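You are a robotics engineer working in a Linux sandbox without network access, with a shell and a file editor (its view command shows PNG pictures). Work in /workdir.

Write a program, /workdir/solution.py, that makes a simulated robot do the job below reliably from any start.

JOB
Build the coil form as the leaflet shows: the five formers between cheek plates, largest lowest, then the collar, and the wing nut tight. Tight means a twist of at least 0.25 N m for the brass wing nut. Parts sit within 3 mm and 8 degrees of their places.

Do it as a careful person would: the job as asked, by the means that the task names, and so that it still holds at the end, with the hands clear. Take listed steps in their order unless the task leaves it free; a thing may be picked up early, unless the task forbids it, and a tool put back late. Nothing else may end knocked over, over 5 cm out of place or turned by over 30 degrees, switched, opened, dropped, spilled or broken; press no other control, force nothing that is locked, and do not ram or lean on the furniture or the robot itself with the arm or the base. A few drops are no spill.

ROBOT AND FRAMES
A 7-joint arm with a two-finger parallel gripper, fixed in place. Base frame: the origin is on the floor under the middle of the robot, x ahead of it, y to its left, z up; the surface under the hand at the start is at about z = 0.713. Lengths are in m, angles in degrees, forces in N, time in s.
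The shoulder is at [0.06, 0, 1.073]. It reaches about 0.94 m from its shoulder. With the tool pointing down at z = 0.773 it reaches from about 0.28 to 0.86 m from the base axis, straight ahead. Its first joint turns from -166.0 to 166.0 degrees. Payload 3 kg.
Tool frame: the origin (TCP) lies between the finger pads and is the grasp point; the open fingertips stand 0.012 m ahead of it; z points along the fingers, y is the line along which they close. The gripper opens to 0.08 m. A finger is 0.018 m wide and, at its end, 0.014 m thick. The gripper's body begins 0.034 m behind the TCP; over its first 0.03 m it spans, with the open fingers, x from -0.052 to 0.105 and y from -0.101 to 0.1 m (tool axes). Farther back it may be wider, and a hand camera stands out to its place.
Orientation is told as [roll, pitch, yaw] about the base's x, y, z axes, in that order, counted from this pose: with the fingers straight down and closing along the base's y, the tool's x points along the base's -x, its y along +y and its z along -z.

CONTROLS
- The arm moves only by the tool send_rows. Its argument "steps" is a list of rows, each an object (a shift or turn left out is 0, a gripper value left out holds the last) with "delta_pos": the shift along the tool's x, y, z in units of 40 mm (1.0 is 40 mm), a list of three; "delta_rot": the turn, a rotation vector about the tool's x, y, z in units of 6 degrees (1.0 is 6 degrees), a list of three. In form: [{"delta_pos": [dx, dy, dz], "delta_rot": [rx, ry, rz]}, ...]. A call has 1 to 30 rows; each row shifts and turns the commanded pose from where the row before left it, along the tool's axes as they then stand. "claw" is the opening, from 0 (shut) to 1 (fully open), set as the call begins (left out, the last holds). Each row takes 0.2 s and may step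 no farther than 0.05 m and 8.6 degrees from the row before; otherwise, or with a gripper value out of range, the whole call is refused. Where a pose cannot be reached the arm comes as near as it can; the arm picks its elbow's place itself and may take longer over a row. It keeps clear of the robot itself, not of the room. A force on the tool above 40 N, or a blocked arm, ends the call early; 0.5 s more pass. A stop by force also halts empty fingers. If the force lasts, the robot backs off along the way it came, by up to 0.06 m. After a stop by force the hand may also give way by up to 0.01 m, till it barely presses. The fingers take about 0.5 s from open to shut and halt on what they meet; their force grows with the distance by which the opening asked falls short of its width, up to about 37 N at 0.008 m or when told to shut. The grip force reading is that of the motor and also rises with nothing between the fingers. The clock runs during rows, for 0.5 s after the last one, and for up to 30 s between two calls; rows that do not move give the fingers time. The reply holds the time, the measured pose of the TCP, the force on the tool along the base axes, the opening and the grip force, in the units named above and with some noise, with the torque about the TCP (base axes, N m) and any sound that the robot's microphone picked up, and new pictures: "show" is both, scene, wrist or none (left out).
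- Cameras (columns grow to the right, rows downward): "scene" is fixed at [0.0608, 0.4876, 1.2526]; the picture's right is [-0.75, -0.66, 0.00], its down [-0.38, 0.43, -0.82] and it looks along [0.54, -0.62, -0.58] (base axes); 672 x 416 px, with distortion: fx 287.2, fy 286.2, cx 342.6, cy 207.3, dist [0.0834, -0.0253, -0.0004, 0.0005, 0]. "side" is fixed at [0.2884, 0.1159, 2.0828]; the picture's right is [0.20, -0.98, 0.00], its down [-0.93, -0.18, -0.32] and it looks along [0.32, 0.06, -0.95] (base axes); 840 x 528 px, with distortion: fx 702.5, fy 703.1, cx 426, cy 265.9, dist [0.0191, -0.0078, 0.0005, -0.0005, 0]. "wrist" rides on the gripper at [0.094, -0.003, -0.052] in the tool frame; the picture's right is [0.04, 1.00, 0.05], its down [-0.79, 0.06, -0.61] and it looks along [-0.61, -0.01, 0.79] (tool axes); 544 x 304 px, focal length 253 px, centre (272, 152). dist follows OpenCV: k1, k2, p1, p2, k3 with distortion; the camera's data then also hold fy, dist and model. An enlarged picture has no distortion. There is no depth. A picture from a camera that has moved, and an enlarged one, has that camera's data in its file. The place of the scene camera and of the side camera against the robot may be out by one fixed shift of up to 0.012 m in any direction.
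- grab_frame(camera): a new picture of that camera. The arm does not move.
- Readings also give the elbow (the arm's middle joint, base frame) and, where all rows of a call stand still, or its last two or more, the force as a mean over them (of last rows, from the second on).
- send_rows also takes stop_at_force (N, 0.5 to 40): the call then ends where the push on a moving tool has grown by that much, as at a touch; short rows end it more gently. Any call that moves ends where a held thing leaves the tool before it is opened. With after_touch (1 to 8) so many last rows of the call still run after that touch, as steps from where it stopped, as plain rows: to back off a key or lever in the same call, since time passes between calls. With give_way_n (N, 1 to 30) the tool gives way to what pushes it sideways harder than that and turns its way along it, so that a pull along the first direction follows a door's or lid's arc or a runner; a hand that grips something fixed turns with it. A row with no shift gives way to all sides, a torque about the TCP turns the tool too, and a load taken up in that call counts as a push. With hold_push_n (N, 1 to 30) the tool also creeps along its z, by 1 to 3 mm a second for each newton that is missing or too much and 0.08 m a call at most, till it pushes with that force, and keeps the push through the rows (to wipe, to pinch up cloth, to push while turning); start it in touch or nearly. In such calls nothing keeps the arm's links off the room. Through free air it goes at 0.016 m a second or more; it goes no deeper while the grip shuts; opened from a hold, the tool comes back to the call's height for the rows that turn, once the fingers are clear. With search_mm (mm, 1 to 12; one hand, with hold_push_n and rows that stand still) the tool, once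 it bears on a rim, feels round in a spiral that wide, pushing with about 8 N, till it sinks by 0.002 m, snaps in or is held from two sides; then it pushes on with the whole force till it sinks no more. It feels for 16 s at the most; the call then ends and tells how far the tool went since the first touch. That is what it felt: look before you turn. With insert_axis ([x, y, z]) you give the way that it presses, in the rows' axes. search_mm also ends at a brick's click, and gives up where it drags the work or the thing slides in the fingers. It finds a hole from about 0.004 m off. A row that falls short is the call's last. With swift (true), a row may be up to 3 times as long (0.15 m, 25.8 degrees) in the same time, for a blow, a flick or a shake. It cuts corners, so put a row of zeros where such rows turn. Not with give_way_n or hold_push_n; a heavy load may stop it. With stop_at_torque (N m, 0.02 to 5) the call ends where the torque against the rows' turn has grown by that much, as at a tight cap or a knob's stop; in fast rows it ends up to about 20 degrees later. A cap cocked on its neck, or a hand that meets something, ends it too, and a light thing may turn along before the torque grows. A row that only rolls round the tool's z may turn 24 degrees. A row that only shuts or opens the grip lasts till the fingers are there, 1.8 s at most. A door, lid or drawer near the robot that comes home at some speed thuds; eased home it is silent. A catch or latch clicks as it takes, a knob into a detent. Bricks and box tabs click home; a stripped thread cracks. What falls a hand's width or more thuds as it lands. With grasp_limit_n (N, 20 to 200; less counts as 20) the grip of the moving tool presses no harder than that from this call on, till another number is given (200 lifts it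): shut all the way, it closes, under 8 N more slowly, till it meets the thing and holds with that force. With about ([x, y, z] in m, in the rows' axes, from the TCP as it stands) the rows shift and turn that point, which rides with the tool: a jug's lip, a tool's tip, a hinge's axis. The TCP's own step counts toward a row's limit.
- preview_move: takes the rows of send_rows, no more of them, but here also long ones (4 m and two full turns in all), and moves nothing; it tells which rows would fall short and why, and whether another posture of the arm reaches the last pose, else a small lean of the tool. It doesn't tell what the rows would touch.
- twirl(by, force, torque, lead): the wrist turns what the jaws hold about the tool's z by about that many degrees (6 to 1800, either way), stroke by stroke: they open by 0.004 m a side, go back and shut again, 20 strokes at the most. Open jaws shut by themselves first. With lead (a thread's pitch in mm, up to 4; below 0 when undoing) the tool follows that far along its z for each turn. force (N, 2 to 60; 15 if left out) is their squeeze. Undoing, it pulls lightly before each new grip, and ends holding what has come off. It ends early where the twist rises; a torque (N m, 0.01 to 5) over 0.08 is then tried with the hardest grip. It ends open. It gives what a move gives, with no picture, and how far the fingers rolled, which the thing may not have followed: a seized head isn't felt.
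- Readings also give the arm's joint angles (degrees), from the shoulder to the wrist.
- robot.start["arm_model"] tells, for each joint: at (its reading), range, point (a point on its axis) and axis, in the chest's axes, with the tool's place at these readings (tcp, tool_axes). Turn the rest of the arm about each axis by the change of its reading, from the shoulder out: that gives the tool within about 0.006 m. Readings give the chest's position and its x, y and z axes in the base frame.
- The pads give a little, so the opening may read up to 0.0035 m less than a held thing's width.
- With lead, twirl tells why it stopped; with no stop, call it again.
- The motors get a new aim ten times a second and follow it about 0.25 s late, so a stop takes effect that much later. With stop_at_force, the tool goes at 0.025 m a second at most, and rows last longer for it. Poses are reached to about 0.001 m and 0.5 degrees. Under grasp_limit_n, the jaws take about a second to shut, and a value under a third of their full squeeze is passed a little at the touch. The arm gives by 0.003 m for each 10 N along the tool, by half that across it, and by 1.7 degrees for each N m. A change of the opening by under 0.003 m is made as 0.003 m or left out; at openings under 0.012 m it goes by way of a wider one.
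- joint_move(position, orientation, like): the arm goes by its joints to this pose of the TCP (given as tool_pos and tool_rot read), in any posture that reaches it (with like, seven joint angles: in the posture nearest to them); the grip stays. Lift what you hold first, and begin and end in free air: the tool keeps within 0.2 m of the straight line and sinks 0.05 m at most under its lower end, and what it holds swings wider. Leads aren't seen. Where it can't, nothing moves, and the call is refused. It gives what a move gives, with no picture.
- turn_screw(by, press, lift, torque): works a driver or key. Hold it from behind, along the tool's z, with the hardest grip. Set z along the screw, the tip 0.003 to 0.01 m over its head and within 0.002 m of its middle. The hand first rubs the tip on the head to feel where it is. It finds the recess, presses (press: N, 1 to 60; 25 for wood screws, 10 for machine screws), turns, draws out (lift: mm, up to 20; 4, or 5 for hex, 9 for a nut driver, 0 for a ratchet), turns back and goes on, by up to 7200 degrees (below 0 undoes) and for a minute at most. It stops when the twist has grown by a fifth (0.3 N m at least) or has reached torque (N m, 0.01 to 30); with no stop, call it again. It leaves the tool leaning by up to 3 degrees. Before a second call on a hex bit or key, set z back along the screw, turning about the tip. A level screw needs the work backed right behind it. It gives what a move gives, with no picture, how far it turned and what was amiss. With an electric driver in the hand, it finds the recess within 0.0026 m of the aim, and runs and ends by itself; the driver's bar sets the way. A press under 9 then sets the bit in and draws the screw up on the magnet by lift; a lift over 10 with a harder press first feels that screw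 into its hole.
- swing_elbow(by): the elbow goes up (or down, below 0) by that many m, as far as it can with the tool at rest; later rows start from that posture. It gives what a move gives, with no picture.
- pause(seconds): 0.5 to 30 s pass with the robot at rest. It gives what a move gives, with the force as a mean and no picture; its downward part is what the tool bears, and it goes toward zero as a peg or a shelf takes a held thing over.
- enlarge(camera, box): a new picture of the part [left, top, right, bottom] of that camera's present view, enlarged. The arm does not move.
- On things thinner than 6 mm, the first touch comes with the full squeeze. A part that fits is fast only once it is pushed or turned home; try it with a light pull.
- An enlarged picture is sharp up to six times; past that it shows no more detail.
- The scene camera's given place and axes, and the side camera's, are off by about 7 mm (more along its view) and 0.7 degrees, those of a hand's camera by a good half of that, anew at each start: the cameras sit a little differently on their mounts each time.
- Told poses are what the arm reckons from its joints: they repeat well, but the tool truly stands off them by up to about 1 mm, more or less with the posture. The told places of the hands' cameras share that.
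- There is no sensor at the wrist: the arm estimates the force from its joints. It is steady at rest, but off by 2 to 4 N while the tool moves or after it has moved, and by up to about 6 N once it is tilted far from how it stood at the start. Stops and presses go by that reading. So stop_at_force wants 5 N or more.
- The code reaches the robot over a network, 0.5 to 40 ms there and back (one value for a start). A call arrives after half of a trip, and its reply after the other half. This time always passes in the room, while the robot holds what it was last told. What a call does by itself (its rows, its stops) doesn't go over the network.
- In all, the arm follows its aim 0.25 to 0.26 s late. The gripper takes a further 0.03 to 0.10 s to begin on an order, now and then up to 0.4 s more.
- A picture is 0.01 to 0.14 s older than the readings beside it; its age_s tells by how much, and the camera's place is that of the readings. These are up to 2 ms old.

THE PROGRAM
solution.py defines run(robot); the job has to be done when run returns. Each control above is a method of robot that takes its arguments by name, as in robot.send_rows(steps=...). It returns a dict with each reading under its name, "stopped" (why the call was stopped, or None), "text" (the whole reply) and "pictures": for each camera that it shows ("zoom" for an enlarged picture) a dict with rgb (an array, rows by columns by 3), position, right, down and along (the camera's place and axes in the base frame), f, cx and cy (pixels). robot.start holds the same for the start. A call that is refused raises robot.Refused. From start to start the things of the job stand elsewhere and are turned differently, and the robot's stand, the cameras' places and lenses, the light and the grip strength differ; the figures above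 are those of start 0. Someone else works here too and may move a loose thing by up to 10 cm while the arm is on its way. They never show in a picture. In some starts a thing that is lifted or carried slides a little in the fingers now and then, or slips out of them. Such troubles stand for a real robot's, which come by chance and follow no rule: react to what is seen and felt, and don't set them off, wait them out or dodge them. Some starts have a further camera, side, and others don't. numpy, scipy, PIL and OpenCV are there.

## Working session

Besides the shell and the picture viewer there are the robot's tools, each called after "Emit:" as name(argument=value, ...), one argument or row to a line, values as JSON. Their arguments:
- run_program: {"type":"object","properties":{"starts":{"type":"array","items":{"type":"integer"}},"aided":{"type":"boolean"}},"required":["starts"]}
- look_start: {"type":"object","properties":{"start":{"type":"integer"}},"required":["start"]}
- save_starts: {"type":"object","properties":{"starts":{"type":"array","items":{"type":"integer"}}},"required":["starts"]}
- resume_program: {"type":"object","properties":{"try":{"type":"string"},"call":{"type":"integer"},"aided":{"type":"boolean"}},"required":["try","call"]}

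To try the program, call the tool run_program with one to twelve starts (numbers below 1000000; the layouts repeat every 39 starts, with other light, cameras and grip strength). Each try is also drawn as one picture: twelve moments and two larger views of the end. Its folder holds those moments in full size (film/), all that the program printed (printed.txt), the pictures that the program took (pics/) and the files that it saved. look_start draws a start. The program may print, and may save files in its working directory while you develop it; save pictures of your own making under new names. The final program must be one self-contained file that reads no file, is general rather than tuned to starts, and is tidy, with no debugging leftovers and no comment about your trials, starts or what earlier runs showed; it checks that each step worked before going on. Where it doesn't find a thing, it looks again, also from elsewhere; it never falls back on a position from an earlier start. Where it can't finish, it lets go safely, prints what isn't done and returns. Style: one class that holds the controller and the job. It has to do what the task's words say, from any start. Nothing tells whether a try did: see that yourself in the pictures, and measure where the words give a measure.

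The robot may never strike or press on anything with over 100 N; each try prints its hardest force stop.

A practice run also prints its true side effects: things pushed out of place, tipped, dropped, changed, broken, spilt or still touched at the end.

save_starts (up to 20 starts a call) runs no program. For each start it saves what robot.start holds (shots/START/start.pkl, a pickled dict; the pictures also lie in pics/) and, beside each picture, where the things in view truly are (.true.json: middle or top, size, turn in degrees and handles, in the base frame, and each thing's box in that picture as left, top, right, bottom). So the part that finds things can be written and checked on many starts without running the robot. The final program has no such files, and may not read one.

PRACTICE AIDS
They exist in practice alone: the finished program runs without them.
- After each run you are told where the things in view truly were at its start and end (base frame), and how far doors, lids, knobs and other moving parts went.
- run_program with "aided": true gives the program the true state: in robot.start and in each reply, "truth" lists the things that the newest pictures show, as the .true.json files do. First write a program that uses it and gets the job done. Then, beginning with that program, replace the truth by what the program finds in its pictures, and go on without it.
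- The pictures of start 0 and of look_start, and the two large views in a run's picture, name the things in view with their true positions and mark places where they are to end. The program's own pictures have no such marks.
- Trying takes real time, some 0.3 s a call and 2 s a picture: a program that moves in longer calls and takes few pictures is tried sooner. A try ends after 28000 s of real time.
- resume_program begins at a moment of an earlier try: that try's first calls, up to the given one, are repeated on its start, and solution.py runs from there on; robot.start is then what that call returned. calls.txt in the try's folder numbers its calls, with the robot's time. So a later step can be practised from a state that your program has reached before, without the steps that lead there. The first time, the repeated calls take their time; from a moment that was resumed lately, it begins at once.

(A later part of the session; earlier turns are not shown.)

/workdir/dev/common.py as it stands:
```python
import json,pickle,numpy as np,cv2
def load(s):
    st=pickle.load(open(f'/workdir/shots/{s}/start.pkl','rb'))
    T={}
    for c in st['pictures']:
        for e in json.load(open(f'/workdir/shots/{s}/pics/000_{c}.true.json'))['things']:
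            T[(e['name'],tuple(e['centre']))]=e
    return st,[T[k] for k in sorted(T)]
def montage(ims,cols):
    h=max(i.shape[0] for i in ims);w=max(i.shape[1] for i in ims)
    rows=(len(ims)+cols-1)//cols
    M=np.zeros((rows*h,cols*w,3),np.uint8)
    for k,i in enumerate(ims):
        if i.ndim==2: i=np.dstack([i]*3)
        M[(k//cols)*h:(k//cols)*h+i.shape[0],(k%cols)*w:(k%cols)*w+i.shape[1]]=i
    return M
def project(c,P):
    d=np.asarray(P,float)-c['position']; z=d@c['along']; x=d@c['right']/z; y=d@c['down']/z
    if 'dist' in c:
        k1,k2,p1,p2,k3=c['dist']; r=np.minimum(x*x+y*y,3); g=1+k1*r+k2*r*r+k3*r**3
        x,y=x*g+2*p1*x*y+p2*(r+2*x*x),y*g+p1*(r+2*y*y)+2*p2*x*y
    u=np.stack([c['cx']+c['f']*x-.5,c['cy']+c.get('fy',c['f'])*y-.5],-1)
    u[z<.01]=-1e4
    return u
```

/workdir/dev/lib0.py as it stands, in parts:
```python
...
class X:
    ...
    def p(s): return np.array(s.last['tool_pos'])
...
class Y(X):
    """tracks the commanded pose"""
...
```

```bash
cd /workdir; head -1 runs/006_start1/printed.txt; cat >> dev/common.py <<'E'
DS=[1,4,7,11,15,18,31,37]
def data(s):
    d=pickle.load(open(f'/workdir/runs/006_start{s}/data.pkl','rb'))
    return {p['name']:p for p in d['pics']},d['truth']
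def lab(im,t):
    im=np.ascontiguousarray(im); cv2.putText(im,str(t),(3,14),0,.5,(0,255,255),1); return im
E
python3 -c "
import sys;sys.path.insert(0,'dev')
from common import *
ims=[]
for s in DS:
    P,T=data(s)
    for n in ['arb3z0','plats0','plat0z0','nut0z0','fing0z']:
        im=P[n]['rgb'][...,::-1] if n in P else np.zeros((304,544,3),np.uint8)
        ims.append(lab(cv2.resize(im[:,50:-50],None,fx=.75,fy=.75,interpolation=cv2.INTER_AREA),f'{s} {n}'))
cv2.imwrite('dev/a.png',montage(ims,5))
"
```

```text
{'stopped': None, 'text': 'every row is in reach', 'every row is in reach': '', 'truth': [{'name': 'former arbor', 'centre': [0.397, 0.508, 0.794], 'size': [0.11, 0.15, 0.149], 'yaw': -88.0, 'tilt': 0, 'foot_top_z': [0.719, 0.868]}, {'name': 'brown cheek plate', 'centre': [0.067, 0.677, 0.741], 'size': [0.056, 0.108, 0.005], 'yaw': 157.0, 'tilt': 0, 'foot_top_z': [0.739, 0.744]}, {'name': 'red coil former', 'centre': [0.709, 0.398, 0.736], 'size': [0.044, 0.092, 0.014], 'yaw': 158.0, 'tilt': 0, 'foot_top_z': [0.729, 0.743]}, {'name': 'brown cheek plate', 'centre': [0.148, 0.648, 0.741], 'size': [0.056, 0.108, 0.005], 'yaw': 176.0, 'tilt': 0, 'foot_top_z': [0.739, 0.744]}, {'name': 'yellow coil former', 'centre': [0.617, 0.358, 0.736], 'size': [0.04, 0.082, 0.014], 'yaw': -58.0, 'tilt': 0, 'foot_top_z': [0.729, 0.743]}, {'name': 'brown cheek plate', 'centre': [0.223, 0.617, 0.741], 'size': [0.056, 0.108, 0.005], 'yaw': -9.0, 'tilt': 0, 'foot_top_z': [0.739, 0.744]}, {'name': 'green coil former', 'centre': [0.624, 0.459, 0.736], 'size': [0.036, 0.072, 0.014], 'yaw': 163.0, 'tilt': 0, 'foot_top_z': [0.729, 0.743]}, {'name': 'brown cheek plate', 'centre': [0.128, 0.809, 0.741], 'size': [0.056, 0.108, 0.005], 'yaw': 156.0, 'tilt': 0, 'foot_top_z': [0.739, 0.744]},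 {'name': 'blue coil former', 'centre': [0.632, 0.292, 0.736], 'size': [0.032, 0.062, 0.014], 'yaw': -56.0, 'tilt': 0, 'foot_top_z': [0.729, 0.743]}, {'name': 'brown cheek plate', 'centre': [0.205, 0.781, 0.741], 'size': [0.056, 0.108, 0.005], 'yaw': -43.0, 'tilt': 0, 'foot_top_z': [0.739, 0.744]}, {'name': 'white coil former', 'centre': [0.535, 0.364, 0.736], 'size': [0.028, 0.052, 0.014], 'yaw': -74.0, 'tilt': 0, 'foot_top_z': [0.729, 0.743]}, {'name': 'brown cheek plate', 'centre': [0.278, 0.747, 0.741], 'size': [0.056, 0.108, 0.005], 'yaw': 149.0, 'tilt': 0, 'foot_top_z': [0.739, 0.744]}, {'name': 'clamp collar', 'centre': [0.478, 0.305, 0.734], 'size': [0.032, 0.032, 0.011], 'yaw': -113.0, 'tilt': 0, 'foot_top_z': [0.729, 0.74]}, {'name': 'brass wing nut', 'centre': [0.568, 0.276, 0.74], 'size': [0.045, 0.018, 0.022], 'yaw': 102.0, 'tilt': 0, 'foot_top_z': [0.729, 0.751]}, {'name': 'former board', 'centre': [0.614, 0.365, 0.724], 'size': [0.237, 0.298, 0.009], 'yaw': -40.0, 'tilt': 0, 'foot_top_z': [0.719, 0.729]}], 'pictures': {}}
```

View /workdir/dev/a.png

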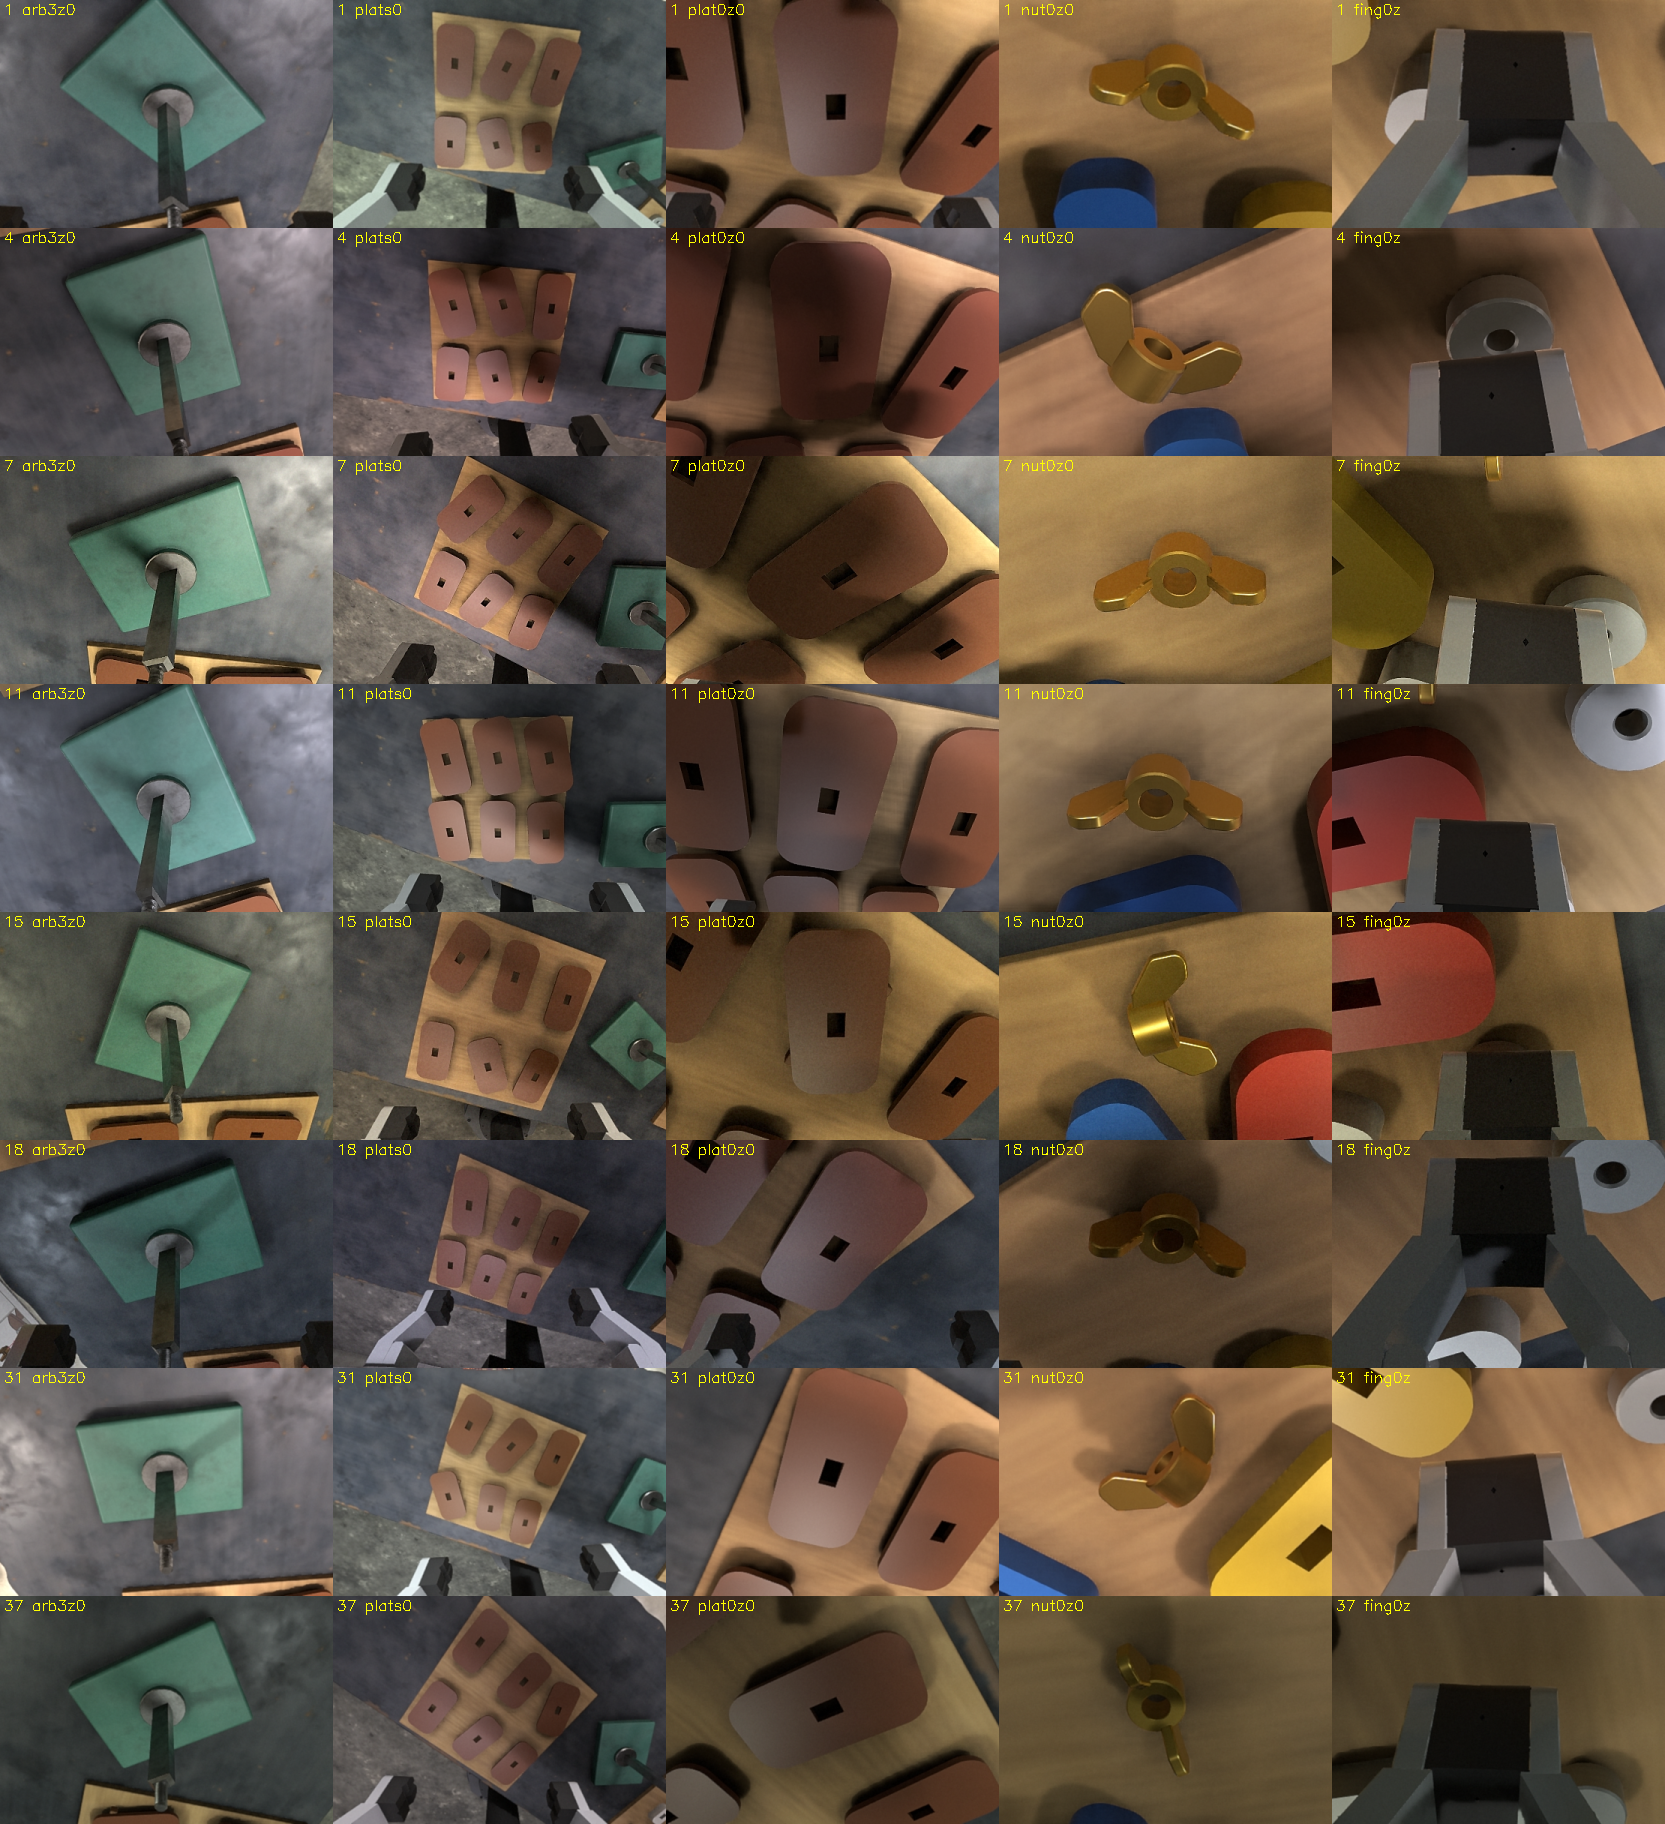

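```bash
cd /workdir && mkdir -p src && cat > dev/eng0.py <<'E'
import sys;sys.path.insert(0,'/workdir/dev')
from common import *
from scipy.spatial.transform import Rotation as Rot
from scipy.optimize import least_squares
from scipy.ndimage import gaussian_filter1d
def rv(v): return Rot.from_rotvec(v).as_matrix()
def rz(d): return rv([0,0,np.radians(d)])
def cam(p,fix):
    R=np.stack([p['right'],p['down'],p['along']],1); u,_,v=np.linalg.svd(R); R=u@v
    return p['position']+R@fix[:3],R@rv(fix[3:6])
def prj(p,fix,P):
    c,R=cam(p,fix); q=(P-c)@R; k=1+(fix[6] if len(fix)>6 else 0)
    return q[...,:2]/q[...,2:]*p['f']*k+[p['cx']-.5,p['cy']-.5]
def rrect(l,w,r,n=(20,8,8)):
    P=[];T=[]
    for k,(sx,sy) in enumerate([(1,1),(-1,1),(-1,-1),(1,-1)]):
        if r>0:
            a=(k+(np.arange(n[2])+.5)/n[2])*np.pi/2
            P+=list(np.c_[sx*(l/2-r)+r*np.cos(a),sy*(w/2-r)+r*np.sin(a)]);T+=list(np.c_[-np.sin(a),np.cos(a)])
    for s in (1,-1):
        for t in np.linspace(-.8,.8,n[0]): P.append([t*(l/2-r),s*w/2]);T.append([1,0])
        for t in np.linspace(-.7,.7,n[1]): P.append([s*l/2,t*(w/2-r)]);T.append([0,1])
    z=np.zeros((len(P),1)); return np.c_[P,z],np.c_[T,z]
def trace(p,uv,n,reach):
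    if 'im' not in p: p['im']=cv2.GaussianBlur(p['rgb'].astype(np.float32),(0,0),.7)
    k=np.arange(-reach-2,reach+2.1,.5); t=np.c_[-n[:,1],n[:,0]]; prof=0
    for a in (-2,-1,0,1,2):
        g=(uv[:,None]+k[None,:,None]*n[:,None]+a*t[:,None]).astype(np.float32)
        prof=prof+cv2.remap(p['im'],g[...,0],g[...,1],1,borderMode=cv2.BORDER_REPLICATE)/5
    g=np.linalg.norm(prof[:,2:]-prof[:,:-2],axis=2); k=k[1:-1]
    a,b,c=g[:,:-2],g[:,1:-1],g[:,2:]; pk=(b>a)&(b>=c)
    off=k[1:-1]+.25*(a-c)/np.minimum(a-2*b+c,-1e-6)
    sc=pk*b*b/(b*b+16)*np.exp(-.5*(k[1:-1]/(reach*.7))**2); i=sc.argmax(1); r=np.arange(len(uv))
    ok=(uv>3).all(1)&(uv<[540,300]).all(1)
    return np.where(pk[r,i],off[r,i],0),(pk*b*b/(b*b+16))[r,i]*ok
def solve(x,model,reaches,prior=None):
    for reach in reaches:
        obs=[]
        for p,fix,P,T in model(x):
            uv=prj(p,fix,P); t=prj(p,fix,P+T*1e-4)-uv; t/=np.linalg.norm(t,axis=1)[:,None]; n=np.c_[-t[:,1],t[:,0]]
            ppm=p['f']/((P.mean(0)-p['position'])@p['along'])
            o,w=trace(p,uv,n,max(2,round(reach*ppm))); obs.append((uv+o[:,None]*n,n,w/ppm*1e3))
        f=lambda x:np.concatenate([((prj(p,fix,P)-o[0])*o[1]).sum(1)*o[2] for (p,fix,P,T),o in zip(model(x),obs)]+([prior(x)] if prior else []))
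        r=least_squares(f,x,loss='cauchy',f_scale=max(.1,reach*250),x_scale=1e-3,max_nfev=8); x=r.x
    return x,r
def ortho(p,fix,C,R,half,res):
    a=np.arange(-half[0],half[0],res); b=np.arange(half[1],-half[1],-res); X,Y=np.meshgrid(a,b)
    uv=prj(p,fix,C+X[...,None]*R[:,0]+Y[...,None]*R[:,1]).astype(np.float32)
    return cv2.remap(p['rgb'][...,::-1].copy(),uv[...,0],uv[...,1],cv2.INTER_CUBIC)
E
cat > dev/cal0.py <<'E'
from eng0 import *
np.set_printoptions(suppress=True,linewidth=200)
out={}
for s in DS:
    D,T=data(s); A=np.array([e for e in T if 'arbor' in e['name']][0]['centre'])
    for n in ['coil former','plate']:
        e=min([e for e in T if n in e['name']],key=lambda e:abs(np.hypot(e['centre'][0]-.06,e['centre'][1])-.58)+5*max(0,.24-np.hypot(*(e['centre']-A)[:2])))
        V=[D[k] for k in D if k[:4]==n[:4] and k[4]!='s' and 'z' in k]
        w,l,h=e['size']
        x0=np.r_[np.zeros(6),np.array(e['centre'])+[0,0,h/2],np.radians(e['yaw']+90),l,w,w*(.3 if n=='plate' else .45),.0165,.0105]
        def model(x):
            P,Tn=[np.r_[a,b] for a,b in zip(rrect(*x[10:13],(20,3,8)),rrect(x[13],x[14],0,(8,5,0)))]; R=rv([0,0,x[9]])
            return [(p,x[:6],P@R.T+x[6:9],Tn@R.T) for p in V]
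        x,r=solve(x0,model,[.007,.005,.003,.002],lambda x:np.r_[(x-x0)[10:]*1e3,(x-x0)[6:9]*300].repeat(40))
        x,r=solve(x,model,[.002,.001,.0007,.0005])
        print(s,e['name'][:5],'fix',(x[:3]*1e3).round(1),np.degrees(x[3:6]).round(2),'dpos',((x-x0)[6:9]*1e3).round(1),'dims',(x[10:]*1e3).round(2),(l,w),'r/w %.3f'%(x[12]/x[11]),'med %.3f'%np.median(abs(r.fun)))
        out[s,n]=x
pickle.dump(out,open('/workdir/dev/cal0.pkl','wb'))
E
cd dev; time python3 cal0.py
```

```text
1 blue  fix [-3.3  4.4  7.2] [-0.48  0.51  0.01] dpos [ 0.5 -0.  -0.1] dims [62.26 32.25 13.24 16.63 10.6 ] (0.062, 0.032) r/w 0.410 med 0.034
1 brown fix [-3.2  4.9  7.9] [-0.3   0.48 -0.14] dpos [0.5 0.5 0.1] dims [107.88  56.05  16.26  16.31  10.42] (0.108, 0.056) r/w 0.290 med 0.073
4 blue  fix [ 0.4 -3.5  6.2] [-0.36  0.2   0.23] dpos [ 0.3 -1.  -0.4] dims [63.48 32.86 13.48 17.05 10.91] (0.063, 0.033) r/w 0.410 med 0.054
4 brown fix [ 0.7 -3.8  6.4] [-0.44  0.14 -0.08] dpos [ 0.9 -0.2 -0.2] dims [110.31  57.21  16.45  16.89  10.82] (0.11, 0.057) r/w 0.288 med 0.067
7 blue  fix [-3.  -1.5  5.9] [ 0.21 -0.28  0.19] dpos [ 0.9 -0.2  0.3] dims [62.18 32.18 13.24 16.74 10.74] (0.062, 0.032) r/w 0.411 med 0.022
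7 brown fix [-2.5 -1.1  6.4] [ 0.4  -0.45 -0.12] dpos [ 0.3  0.  -0.2] dims [108.13  56.    16.39  16.56  10.67] (0.108, 0.056) r/w 0.293 med 0.071
11 blue  fix [ 3.2 -1.6 -1.2] [-0.17 -0.2   0.55] dpos [-0.2  0.4 -0.4] dims [67.05 34.67 14.29 18.   11.52] (0.067, 0.035) r/w 0.412 med 0.053
11 brown fix [ 2.3 -1.1 -2.6] [-0.02  0.06  0.17] dpos [ 0.   0.1 -0.2] dims [117.63  60.97  17.77  18.05  11.6 ] (0.117, 0.061) r/w 0.291 med 0.056
15 red c fix [-1.3 -0.6 -6.4] [-0.61 -0.09  0.39] dpos [ 0.1 -0.1  0.1] dims [85.54 41.05 17.89 15.47  9.88] (0.086, 0.041) r/w 0.436 med 0.055
15 brown fix [-1.6 -0.2 -6. ] [-0.43 -0.03  0.53] dpos [-0.4 -0.3 -0.4] dims [100.31  52.02  15.09  15.5    9.84] (0.101, 0.052) r/w 0.290 med 0.066
18 blue  fix [-0.3  3.8 -1.4] [ 0.21 -0.32  0.16] dpos [-0.3  0.9 -0. ] dims [60.93 31.51 13.02 16.29 10.4 ] (0.061, 0.031) r/w 0.413 med 0.067
18 brown fix [-0.3  3.9 -2. ] [ 0.2  -0.28 -0.01] dpos [-0.8 -0.5  0.2] dims [106.26  55.13  15.93  16.24  10.38] (0.106, 0.055) r/w 0.289 med 0.088
31 yello fix [-1.   4.2 -0.6] [-0.4   0.46  0.87] dpos [-0.   0.1 -0.4] dims [76.31 37.4  16.14 15.31  9.76] (0.076, 0.037) r/w 0.432 med 0.057
31 brown fix [-1.2  3.9 -0.1] [-0.49  0.56 -0.24] dpos [ 0.4 -0.4 -0.9] dims [100.18  51.94  15.06  15.22   9.7 ] (0.1, 0.052) r/w 0.290 med 0.050
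37 yello fix [ 2.4  1.  -0.3] [ 0.    0.15 -0.19] dpos [0.1 0.1 0.3] dims [76.09 37.24 16.04 15.33  9.7 ] (0.076, 0.037) r/w 0.431 med 0.060
37 brown fix [2.5 1.  0.9] [-0.01  0.14 -0.09] dpos [ 0.1 -0.3 -0.1] dims [99.58 51.71 15.05 15.17  9.64] (0.1, 0.052) r/w 0.291 med 0.053
real	0m5.296s
user	0m10.400s
sys	0m0.080s
```

```bash
cd /workdir; ls; ls dev runs src; cat dev/common.py; cat dev/lib0.py; cat dev/eng0.py; cat dev/cal0.py
```

```text
dev
pics
runs
shots
solution.py
src
start0
dev:
a.png
b.png
c.png
cal0.pkl
cal0.py
clear.py
common.py
eng0.py
lib0.py
m0.png
m1.png
m2.png
m3.png
mont.py
sc.png

runs:
003_start0
005_start0
006_start1
006_start11
006_start15
006_start18
006_start31
006_start37
006_start4
006_start7

src:
import json,pickle,numpy as np,cv2
def load(s):
    st=pickle.load(open(f'/workdir/shots/{s}/start.pkl','rb'))
    T={}
    for c in st['pictures']:
        for e in json.load(open(f'/workdir/shots/{s}/pics/000_{c}.true.json'))['things']:
            T[(e['name'],tuple(e['centre']))]=e
    return st,[T[k] for k in sorted(T)]
def montage(ims,cols):
    h=max(i.shape[0] for i in ims);w=max(i.shape[1] for i in ims)
    rows=(len(ims)+cols-1)//cols
    M=np.zeros((rows*h,cols*w,3),np.uint8)
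    for k,i in enumerate(ims):
        if i.ndim==2: i=np.dstack([i]*3)
        M[(k//cols)*h:(k//cols)*h+i.shape[0],(k%cols)*w:(k%cols)*w+i.shape[1]]=i
    return M
def project(c,P):
    d=np.asarray(P,float)-c['position']; z=d@c['along']; x=d@c['right']/z; y=d@c['down']/z
    if 'dist' in c:
        k1,k2,p1,p2,k3=c['dist']; r=np.minimum(x*x+y*y,3); g=1+k1*r+k2*r*r+k3*r**3
        x,y=x*g+2*p1*x*y+p2*(r+2*x*x),y*g+p1*(r+2*y*y)+2*p2*x*y
    u=np.stack([c['cx']+c['f']*x-.5,c['cy']+c.get('fy',c['f'])*y-.5],-1)
    u[z<.01]=-1e4
    return u
DS=[1,4,7,11,15,18,31,37]
def data(s):
    d=pickle.load(open(f'/workdir/runs/006_start{s}/data.pkl','rb'))
    return {p['name']:p for p in d['pics']},d['truth']
def lab(im,t):
    im=np.ascontiguousarray(im); cv2.putText(im,str(t),(3,14),0,.5,(0,255,255),1); return im
import numpy as np, cv2, pickle, os, time
from scipy.spatial.transform import Rotation as Rot
R0=np.diag([-1.,1,-1])
def rot(axis,deg): return Rot.from_euler(axis,deg,degrees=True).as_matrix()
def toR(rpy): return Rot.from_euler('xyz',rpy,degrees=True).as_matrix()@R0
def toRPY(R): return Rot.from_matrix(R@R0).as_euler('xyz',degrees=True)
def ori(yaw,lean=0): return rot('z',yaw)@rot('y',lean)@R0
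class X:
    def __init__(s,robot):
        s.r=robot; s.last=robot.start; s.n=0
    @property
    def p(s): return np.array(s.last['tool_pos'])
    @property
    def R(s): return toR(s.last['tool_rot'])
    def rows(s,p,R,step=.045,ang=8,n=None):
        p0,Ra=s.p,s.R
        rv=Rot.from_matrix(Ra.T@R).as_rotvec()
        d=np.array(p)-p0
        n=n or int(max(1,np.ceil(np.linalg.norm(d)/step),np.ceil(np.degrees(np.linalg.norm(rv))/ang)))
        out=[]
        for i in range(n):
            Ri=Ra@Rot.from_rotvec(rv*i/n).as_matrix()
            out.append(dict(delta_pos=(Ri.T@d/n/.04).tolist(),delta_rot=(np.degrees(rv)/n/6).tolist()))
        return out
    def go(s,p,R=None,step=.045,ang=8,n=None,quiet=False,**kw):
        R=s.R if R is None else R
        rows=s.rows(p,R,step,ang,n)
        for i in range(0,len(rows),30):
            s.last=s.r.send_rows(steps=rows[i:i+30],**kw)
            if s.last['stopped']: break
        if not quiet: print('go',np.round(p,4),'err mm',((s.p-p)*1e3).round(1),'deg',np.degrees(Rot.from_matrix(s.R@R.T).as_rotvec()).round(2),s.last['wrist_force'],s.last['ft_torque'],s.last['grip_width'],s.last['joint angles'],s.last['stopped'],'t',s.last['time_s'])
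        return s.last
    def call(s,name,**kw):
        r=getattr(s.r,name)(**kw)
        if 'tool_pos' in r: s.last=r
        print(name,{k:v for k,v in kw.items() if k!='steps'},'->',r['text'].replace('\n',' | '))
        return r
    def save(s,name,pic):
        d=dict(pic); d['tool_pos']=s.last['tool_pos']; d['tool_rot']=s.last['tool_rot']
        pickle.dump(d,open(name+'.pkl','wb'))
        cv2.imwrite(name+'.png',pic['rgb'][...,::-1])
    def snap(s,name,cam='wrist'):
        r=s.r.grab_frame(camera=cam); pic=r['pictures'][cam]; s.save(name,pic); return pic
    def zoom(s,name,base,P,rad,cam='wrist'):
        u=proj(base,P); z=(np.array(P)-base['position'])@base['along']; h=base['f']*rad/z
        H,W=base['rgb'].shape[:2]
        box=[int(max(0,u[0]-h)),int(max(0,u[1]-h)),int(min(W,u[0]+h)),int(min(H,u[1]+h))]
        t=time.time()
        r=s.r.enlarge(camera=cam,box=box); pic=r['pictures']['zoom']; s.save(name,pic)
        print('zoom',name,box,pic['rgb'].shape,{k:v for k,v in pic.items() if k in('f','cx','cy')},round(time.time()-t,2))
        return pic
def proj(c,P):
    d=np.array(P)-c['position']; z=d@c['along']
    return np.stack([c['cx']+c['f']*(d@c['right'])/z,c['cy']+c['f']*(d@c['down'])/z],-1)
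class Y(X):
    """tracks the commanded pose"""
    def __init__(s,robot):
        X.__init__(s,robot); s.cp,s.cR=s.p,s.R; s.data=[]
    def yawrel(s,p,R):
        az=np.degrees(np.arctan2(p[1],p[0]-.06)); y=np.degrees(np.arctan2(-R[0,1],R[1,1]))
        return (y-az+135)%360-135+az
    def rows(s,p,R,step=.045,ang=8,n=None):
        p0,Ra=s.cp,s.cR
        dy=s.yawrel(p,R)-s.yawrel(p0,Ra)
        rv=Rot.from_matrix((rot('z',dy)@Ra).T@R).as_rotvec(); d=np.array(p)-p0
        n=n or int(max(1,np.ceil(np.linalg.norm(d)/step),np.ceil(np.hypot(np.degrees(np.linalg.norm(rv)),dy)/ang)))
        Rs=[rot('z',dy*i/n)@Ra@Rot.from_rotvec(rv*i/n).as_matrix() for i in range(n+1)]
        return [dict(delta_pos=(a.T@d/n/.04).tolist(),delta_rot=(np.degrees(Rot.from_matrix(a.T@b).as_rotvec())/6).tolist()) for a,b in zip(Rs,Rs[1:])]+[{}]
    def go(s,p,R=None,**kw):
        R=s.cR if R is None else R
        r=X.go(s,p,R,**kw); s.cp,s.cR=np.array(p,float),R
        if r['stopped'] or np.linalg.norm(s.p-p)>.004:
            print('   SHORT',r['text'].split('\n')[-1][:300]); s.cp,s.cR=s.p,s.R
        return r
    def save(s,name,pic):
        d=dict(pic); d['tool_pos']=s.last['tool_pos']; d['tool_rot']=s.last['tool_rot']; d['q']=s.last['joint angles']; d['name']=name; d['grip']=s.last['grip_width']
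        s.data.append(d)
    def zoom(s,name,base,P,rad,cam='wrist'):
        u=proj(base,P); z=(np.array(P)-base['position'])@base['along']; h=min(152,base['f']*rad/z); w=h*544/304
        u=np.clip(u,[w,h],[544-w,304-h])
        pic=s.r.enlarge(camera=cam,box=[max(0,u[0]-w),max(0,u[1]-h),u[0]+w,u[1]+h])['pictures']['zoom']; s.save(name,pic); return pic
import sys;sys.path.insert(0,'/workdir/dev')
from common import *
from scipy.spatial.transform import Rotation as Rot
from scipy.optimize import least_squares
from scipy.ndimage import gaussian_filter1d
def rv(v): return Rot.from_rotvec(v).as_matrix()
def rz(d): return rv([0,0,np.radians(d)])
def cam(p,fix):
    R=np.stack([p['right'],p['down'],p['along']],1); u,_,v=np.linalg.svd(R); R=u@v
    return p['position']+R@fix[:3],R@rv(fix[3:6])
def prj(p,fix,P):
    c,R=cam(p,fix); q=(P-c)@R; k=1+(fix[6] if len(fix)>6 else 0)
    return q[...,:2]/q[...,2:]*p['f']*k+[p['cx']-.5,p['cy']-.5]
def rrect(l,w,r,n=(20,8,8)):
    P=[];T=[]
    for k,(sx,sy) in enumerate([(1,1),(-1,1),(-1,-1),(1,-1)]):
        if r>0:
            a=(k+(np.arange(n[2])+.5)/n[2])*np.pi/2
            P+=list(np.c_[sx*(l/2-r)+r*np.cos(a),sy*(w/2-r)+r*np.sin(a)]);T+=list(np.c_[-np.sin(a),np.cos(a)])
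    for s in (1,-1):
        for t in np.linspace(-.8,.8,n[0]): P.append([t*(l/2-r),s*w/2]);T.append([1,0])
        for t in np.linspace(-.7,.7,n[1]): P.append([s*l/2,t*(w/2-r)]);T.append([0,1])
    z=np.zeros((len(P),1)); return np.c_[P,z],np.c_[T,z]
def trace(p,uv,n,reach):
    if 'im' not in p: p['im']=cv2.GaussianBlur(p['rgb'].astype(np.float32),(0,0),.7)
    k=np.arange(-reach-2,reach+2.1,.5); t=np.c_[-n[:,1],n[:,0]]; prof=0
    for a in (-2,-1,0,1,2):
        g=(uv[:,None]+k[None,:,None]*n[:,None]+a*t[:,None]).astype(np.float32)
        prof=prof+cv2.remap(p['im'],g[...,0],g[...,1],1,borderMode=cv2.BORDER_REPLICATE)/5
    g=np.linalg.norm(prof[:,2:]-prof[:,:-2],axis=2); k=k[1:-1]
    a,b,c=g[:,:-2],g[:,1:-1],g[:,2:]; pk=(b>a)&(b>=c)
    off=k[1:-1]+.25*(a-c)/np.minimum(a-2*b+c,-1e-6)
    sc=pk*b*b/(b*b+16)*np.exp(-.5*(k[1:-1]/(reach*.7))**2); i=sc.argmax(1); r=np.arange(len(uv))
    ok=(uv>3).all(1)&(uv<[540,300]).all(1)
    return np.where(pk[r,i],off[r,i],0),(pk*b*b/(b*b+16))[r,i]*ok
def solve(x,model,reaches,prior=None):
    for reach in reaches:
        obs=[]
        for p,fix,P,T in model(x):
            uv=prj(p,fix,P); t=prj(p,fix,P+T*1e-4)-uv; t/=np.linalg.norm(t,axis=1)[:,None]; n=np.c_[-t[:,1],t[:,0]]
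            ppm=p['f']/((P.mean(0)-p['position'])@p['along'])
            o,w=trace(p,uv,n,max(2,round(reach*ppm))); obs.append((uv+o[:,None]*n,n,w/ppm*1e3))
        f=lambda x:np.concatenate([((prj(p,fix,P)-o[0])*o[1]).sum(1)*o[2] for (p,fix,P,T),o in zip(model(x),obs)]+([prior(x)] if prior else []))
        r=least_squares(f,x,loss='cauchy',f_scale=max(.1,reach*250),x_scale=1e-3,max_nfev=8); x=r.x
    return x,r
def ortho(p,fix,C,R,half,res):
    a=np.arange(-half[0],half[0],res); b=np.arange(half[1],-half[1],-res); X,Y=np.meshgrid(a,b)
    uv=prj(p,fix,C+X[...,None]*R[:,0]+Y[...,None]*R[:,1]).astype(np.float32)
    return cv2.remap(p['rgb'][...,::-1].copy(),uv[...,0],uv[...,1],cv2.INTER_CUBIC)
from eng0 import *
np.set_printoptions(suppress=True,linewidth=200)
out={}
for s in DS:
    D,T=data(s); A=np.array([e for e in T if 'arbor' in e['name']][0]['centre'])
    for n in ['coil former','plate']:
        e=min([e for e in T if n in e['name']],key=lambda e:abs(np.hypot(e['centre'][0]-.06,e['centre'][1])-.58)+5*max(0,.24-np.hypot(*(e['centre']-A)[:2])))
        V=[D[k] for k in D if k[:4]==n[:4] and k[4]!='s' and 'z' in k]
        w,l,h=e['size']
        x0=np.r_[np.zeros(6),np.array(e['centre'])+[0,0,h/2],np.radians(e['yaw']+90),l,w,w*(.3 if n=='plate' else .45),.0165,.0105]
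        def model(x):
            P,Tn=[np.r_[a,b] for a,b in zip(rrect(*x[10:13],(20,3,8)),rrect(x[13],x[14],0,(8,5,0)))]; R=rv([0,0,x[9]])
            return [(p,x[:6],P@R.T+x[6:9],Tn@R.T) for p in V]
        x,r=solve(x0,model,[.007,.005,.003,.002],lambda x:np.r_[(x-x0)[10:]*1e3,(x-x0)[6:9]*300].repeat(40))
        x,r=solve(x,model,[.002,.001,.0007,.0005])
        print(s,e['name'][:5],'fix',(x[:3]*1e3).round(1),np.degrees(x[3:6]).round(2),'dpos',((x-x0)[6:9]*1e3).round(1),'dims',(x[10:]*1e3).round(2),(l,w),'r/w %.3f'%(x[12]/x[11]),'med %.3f'%np.median(abs(r.fun)))
        out[s,n]=x
pickle.dump(out,open('/workdir/dev/cal0.pkl','wb'))
```

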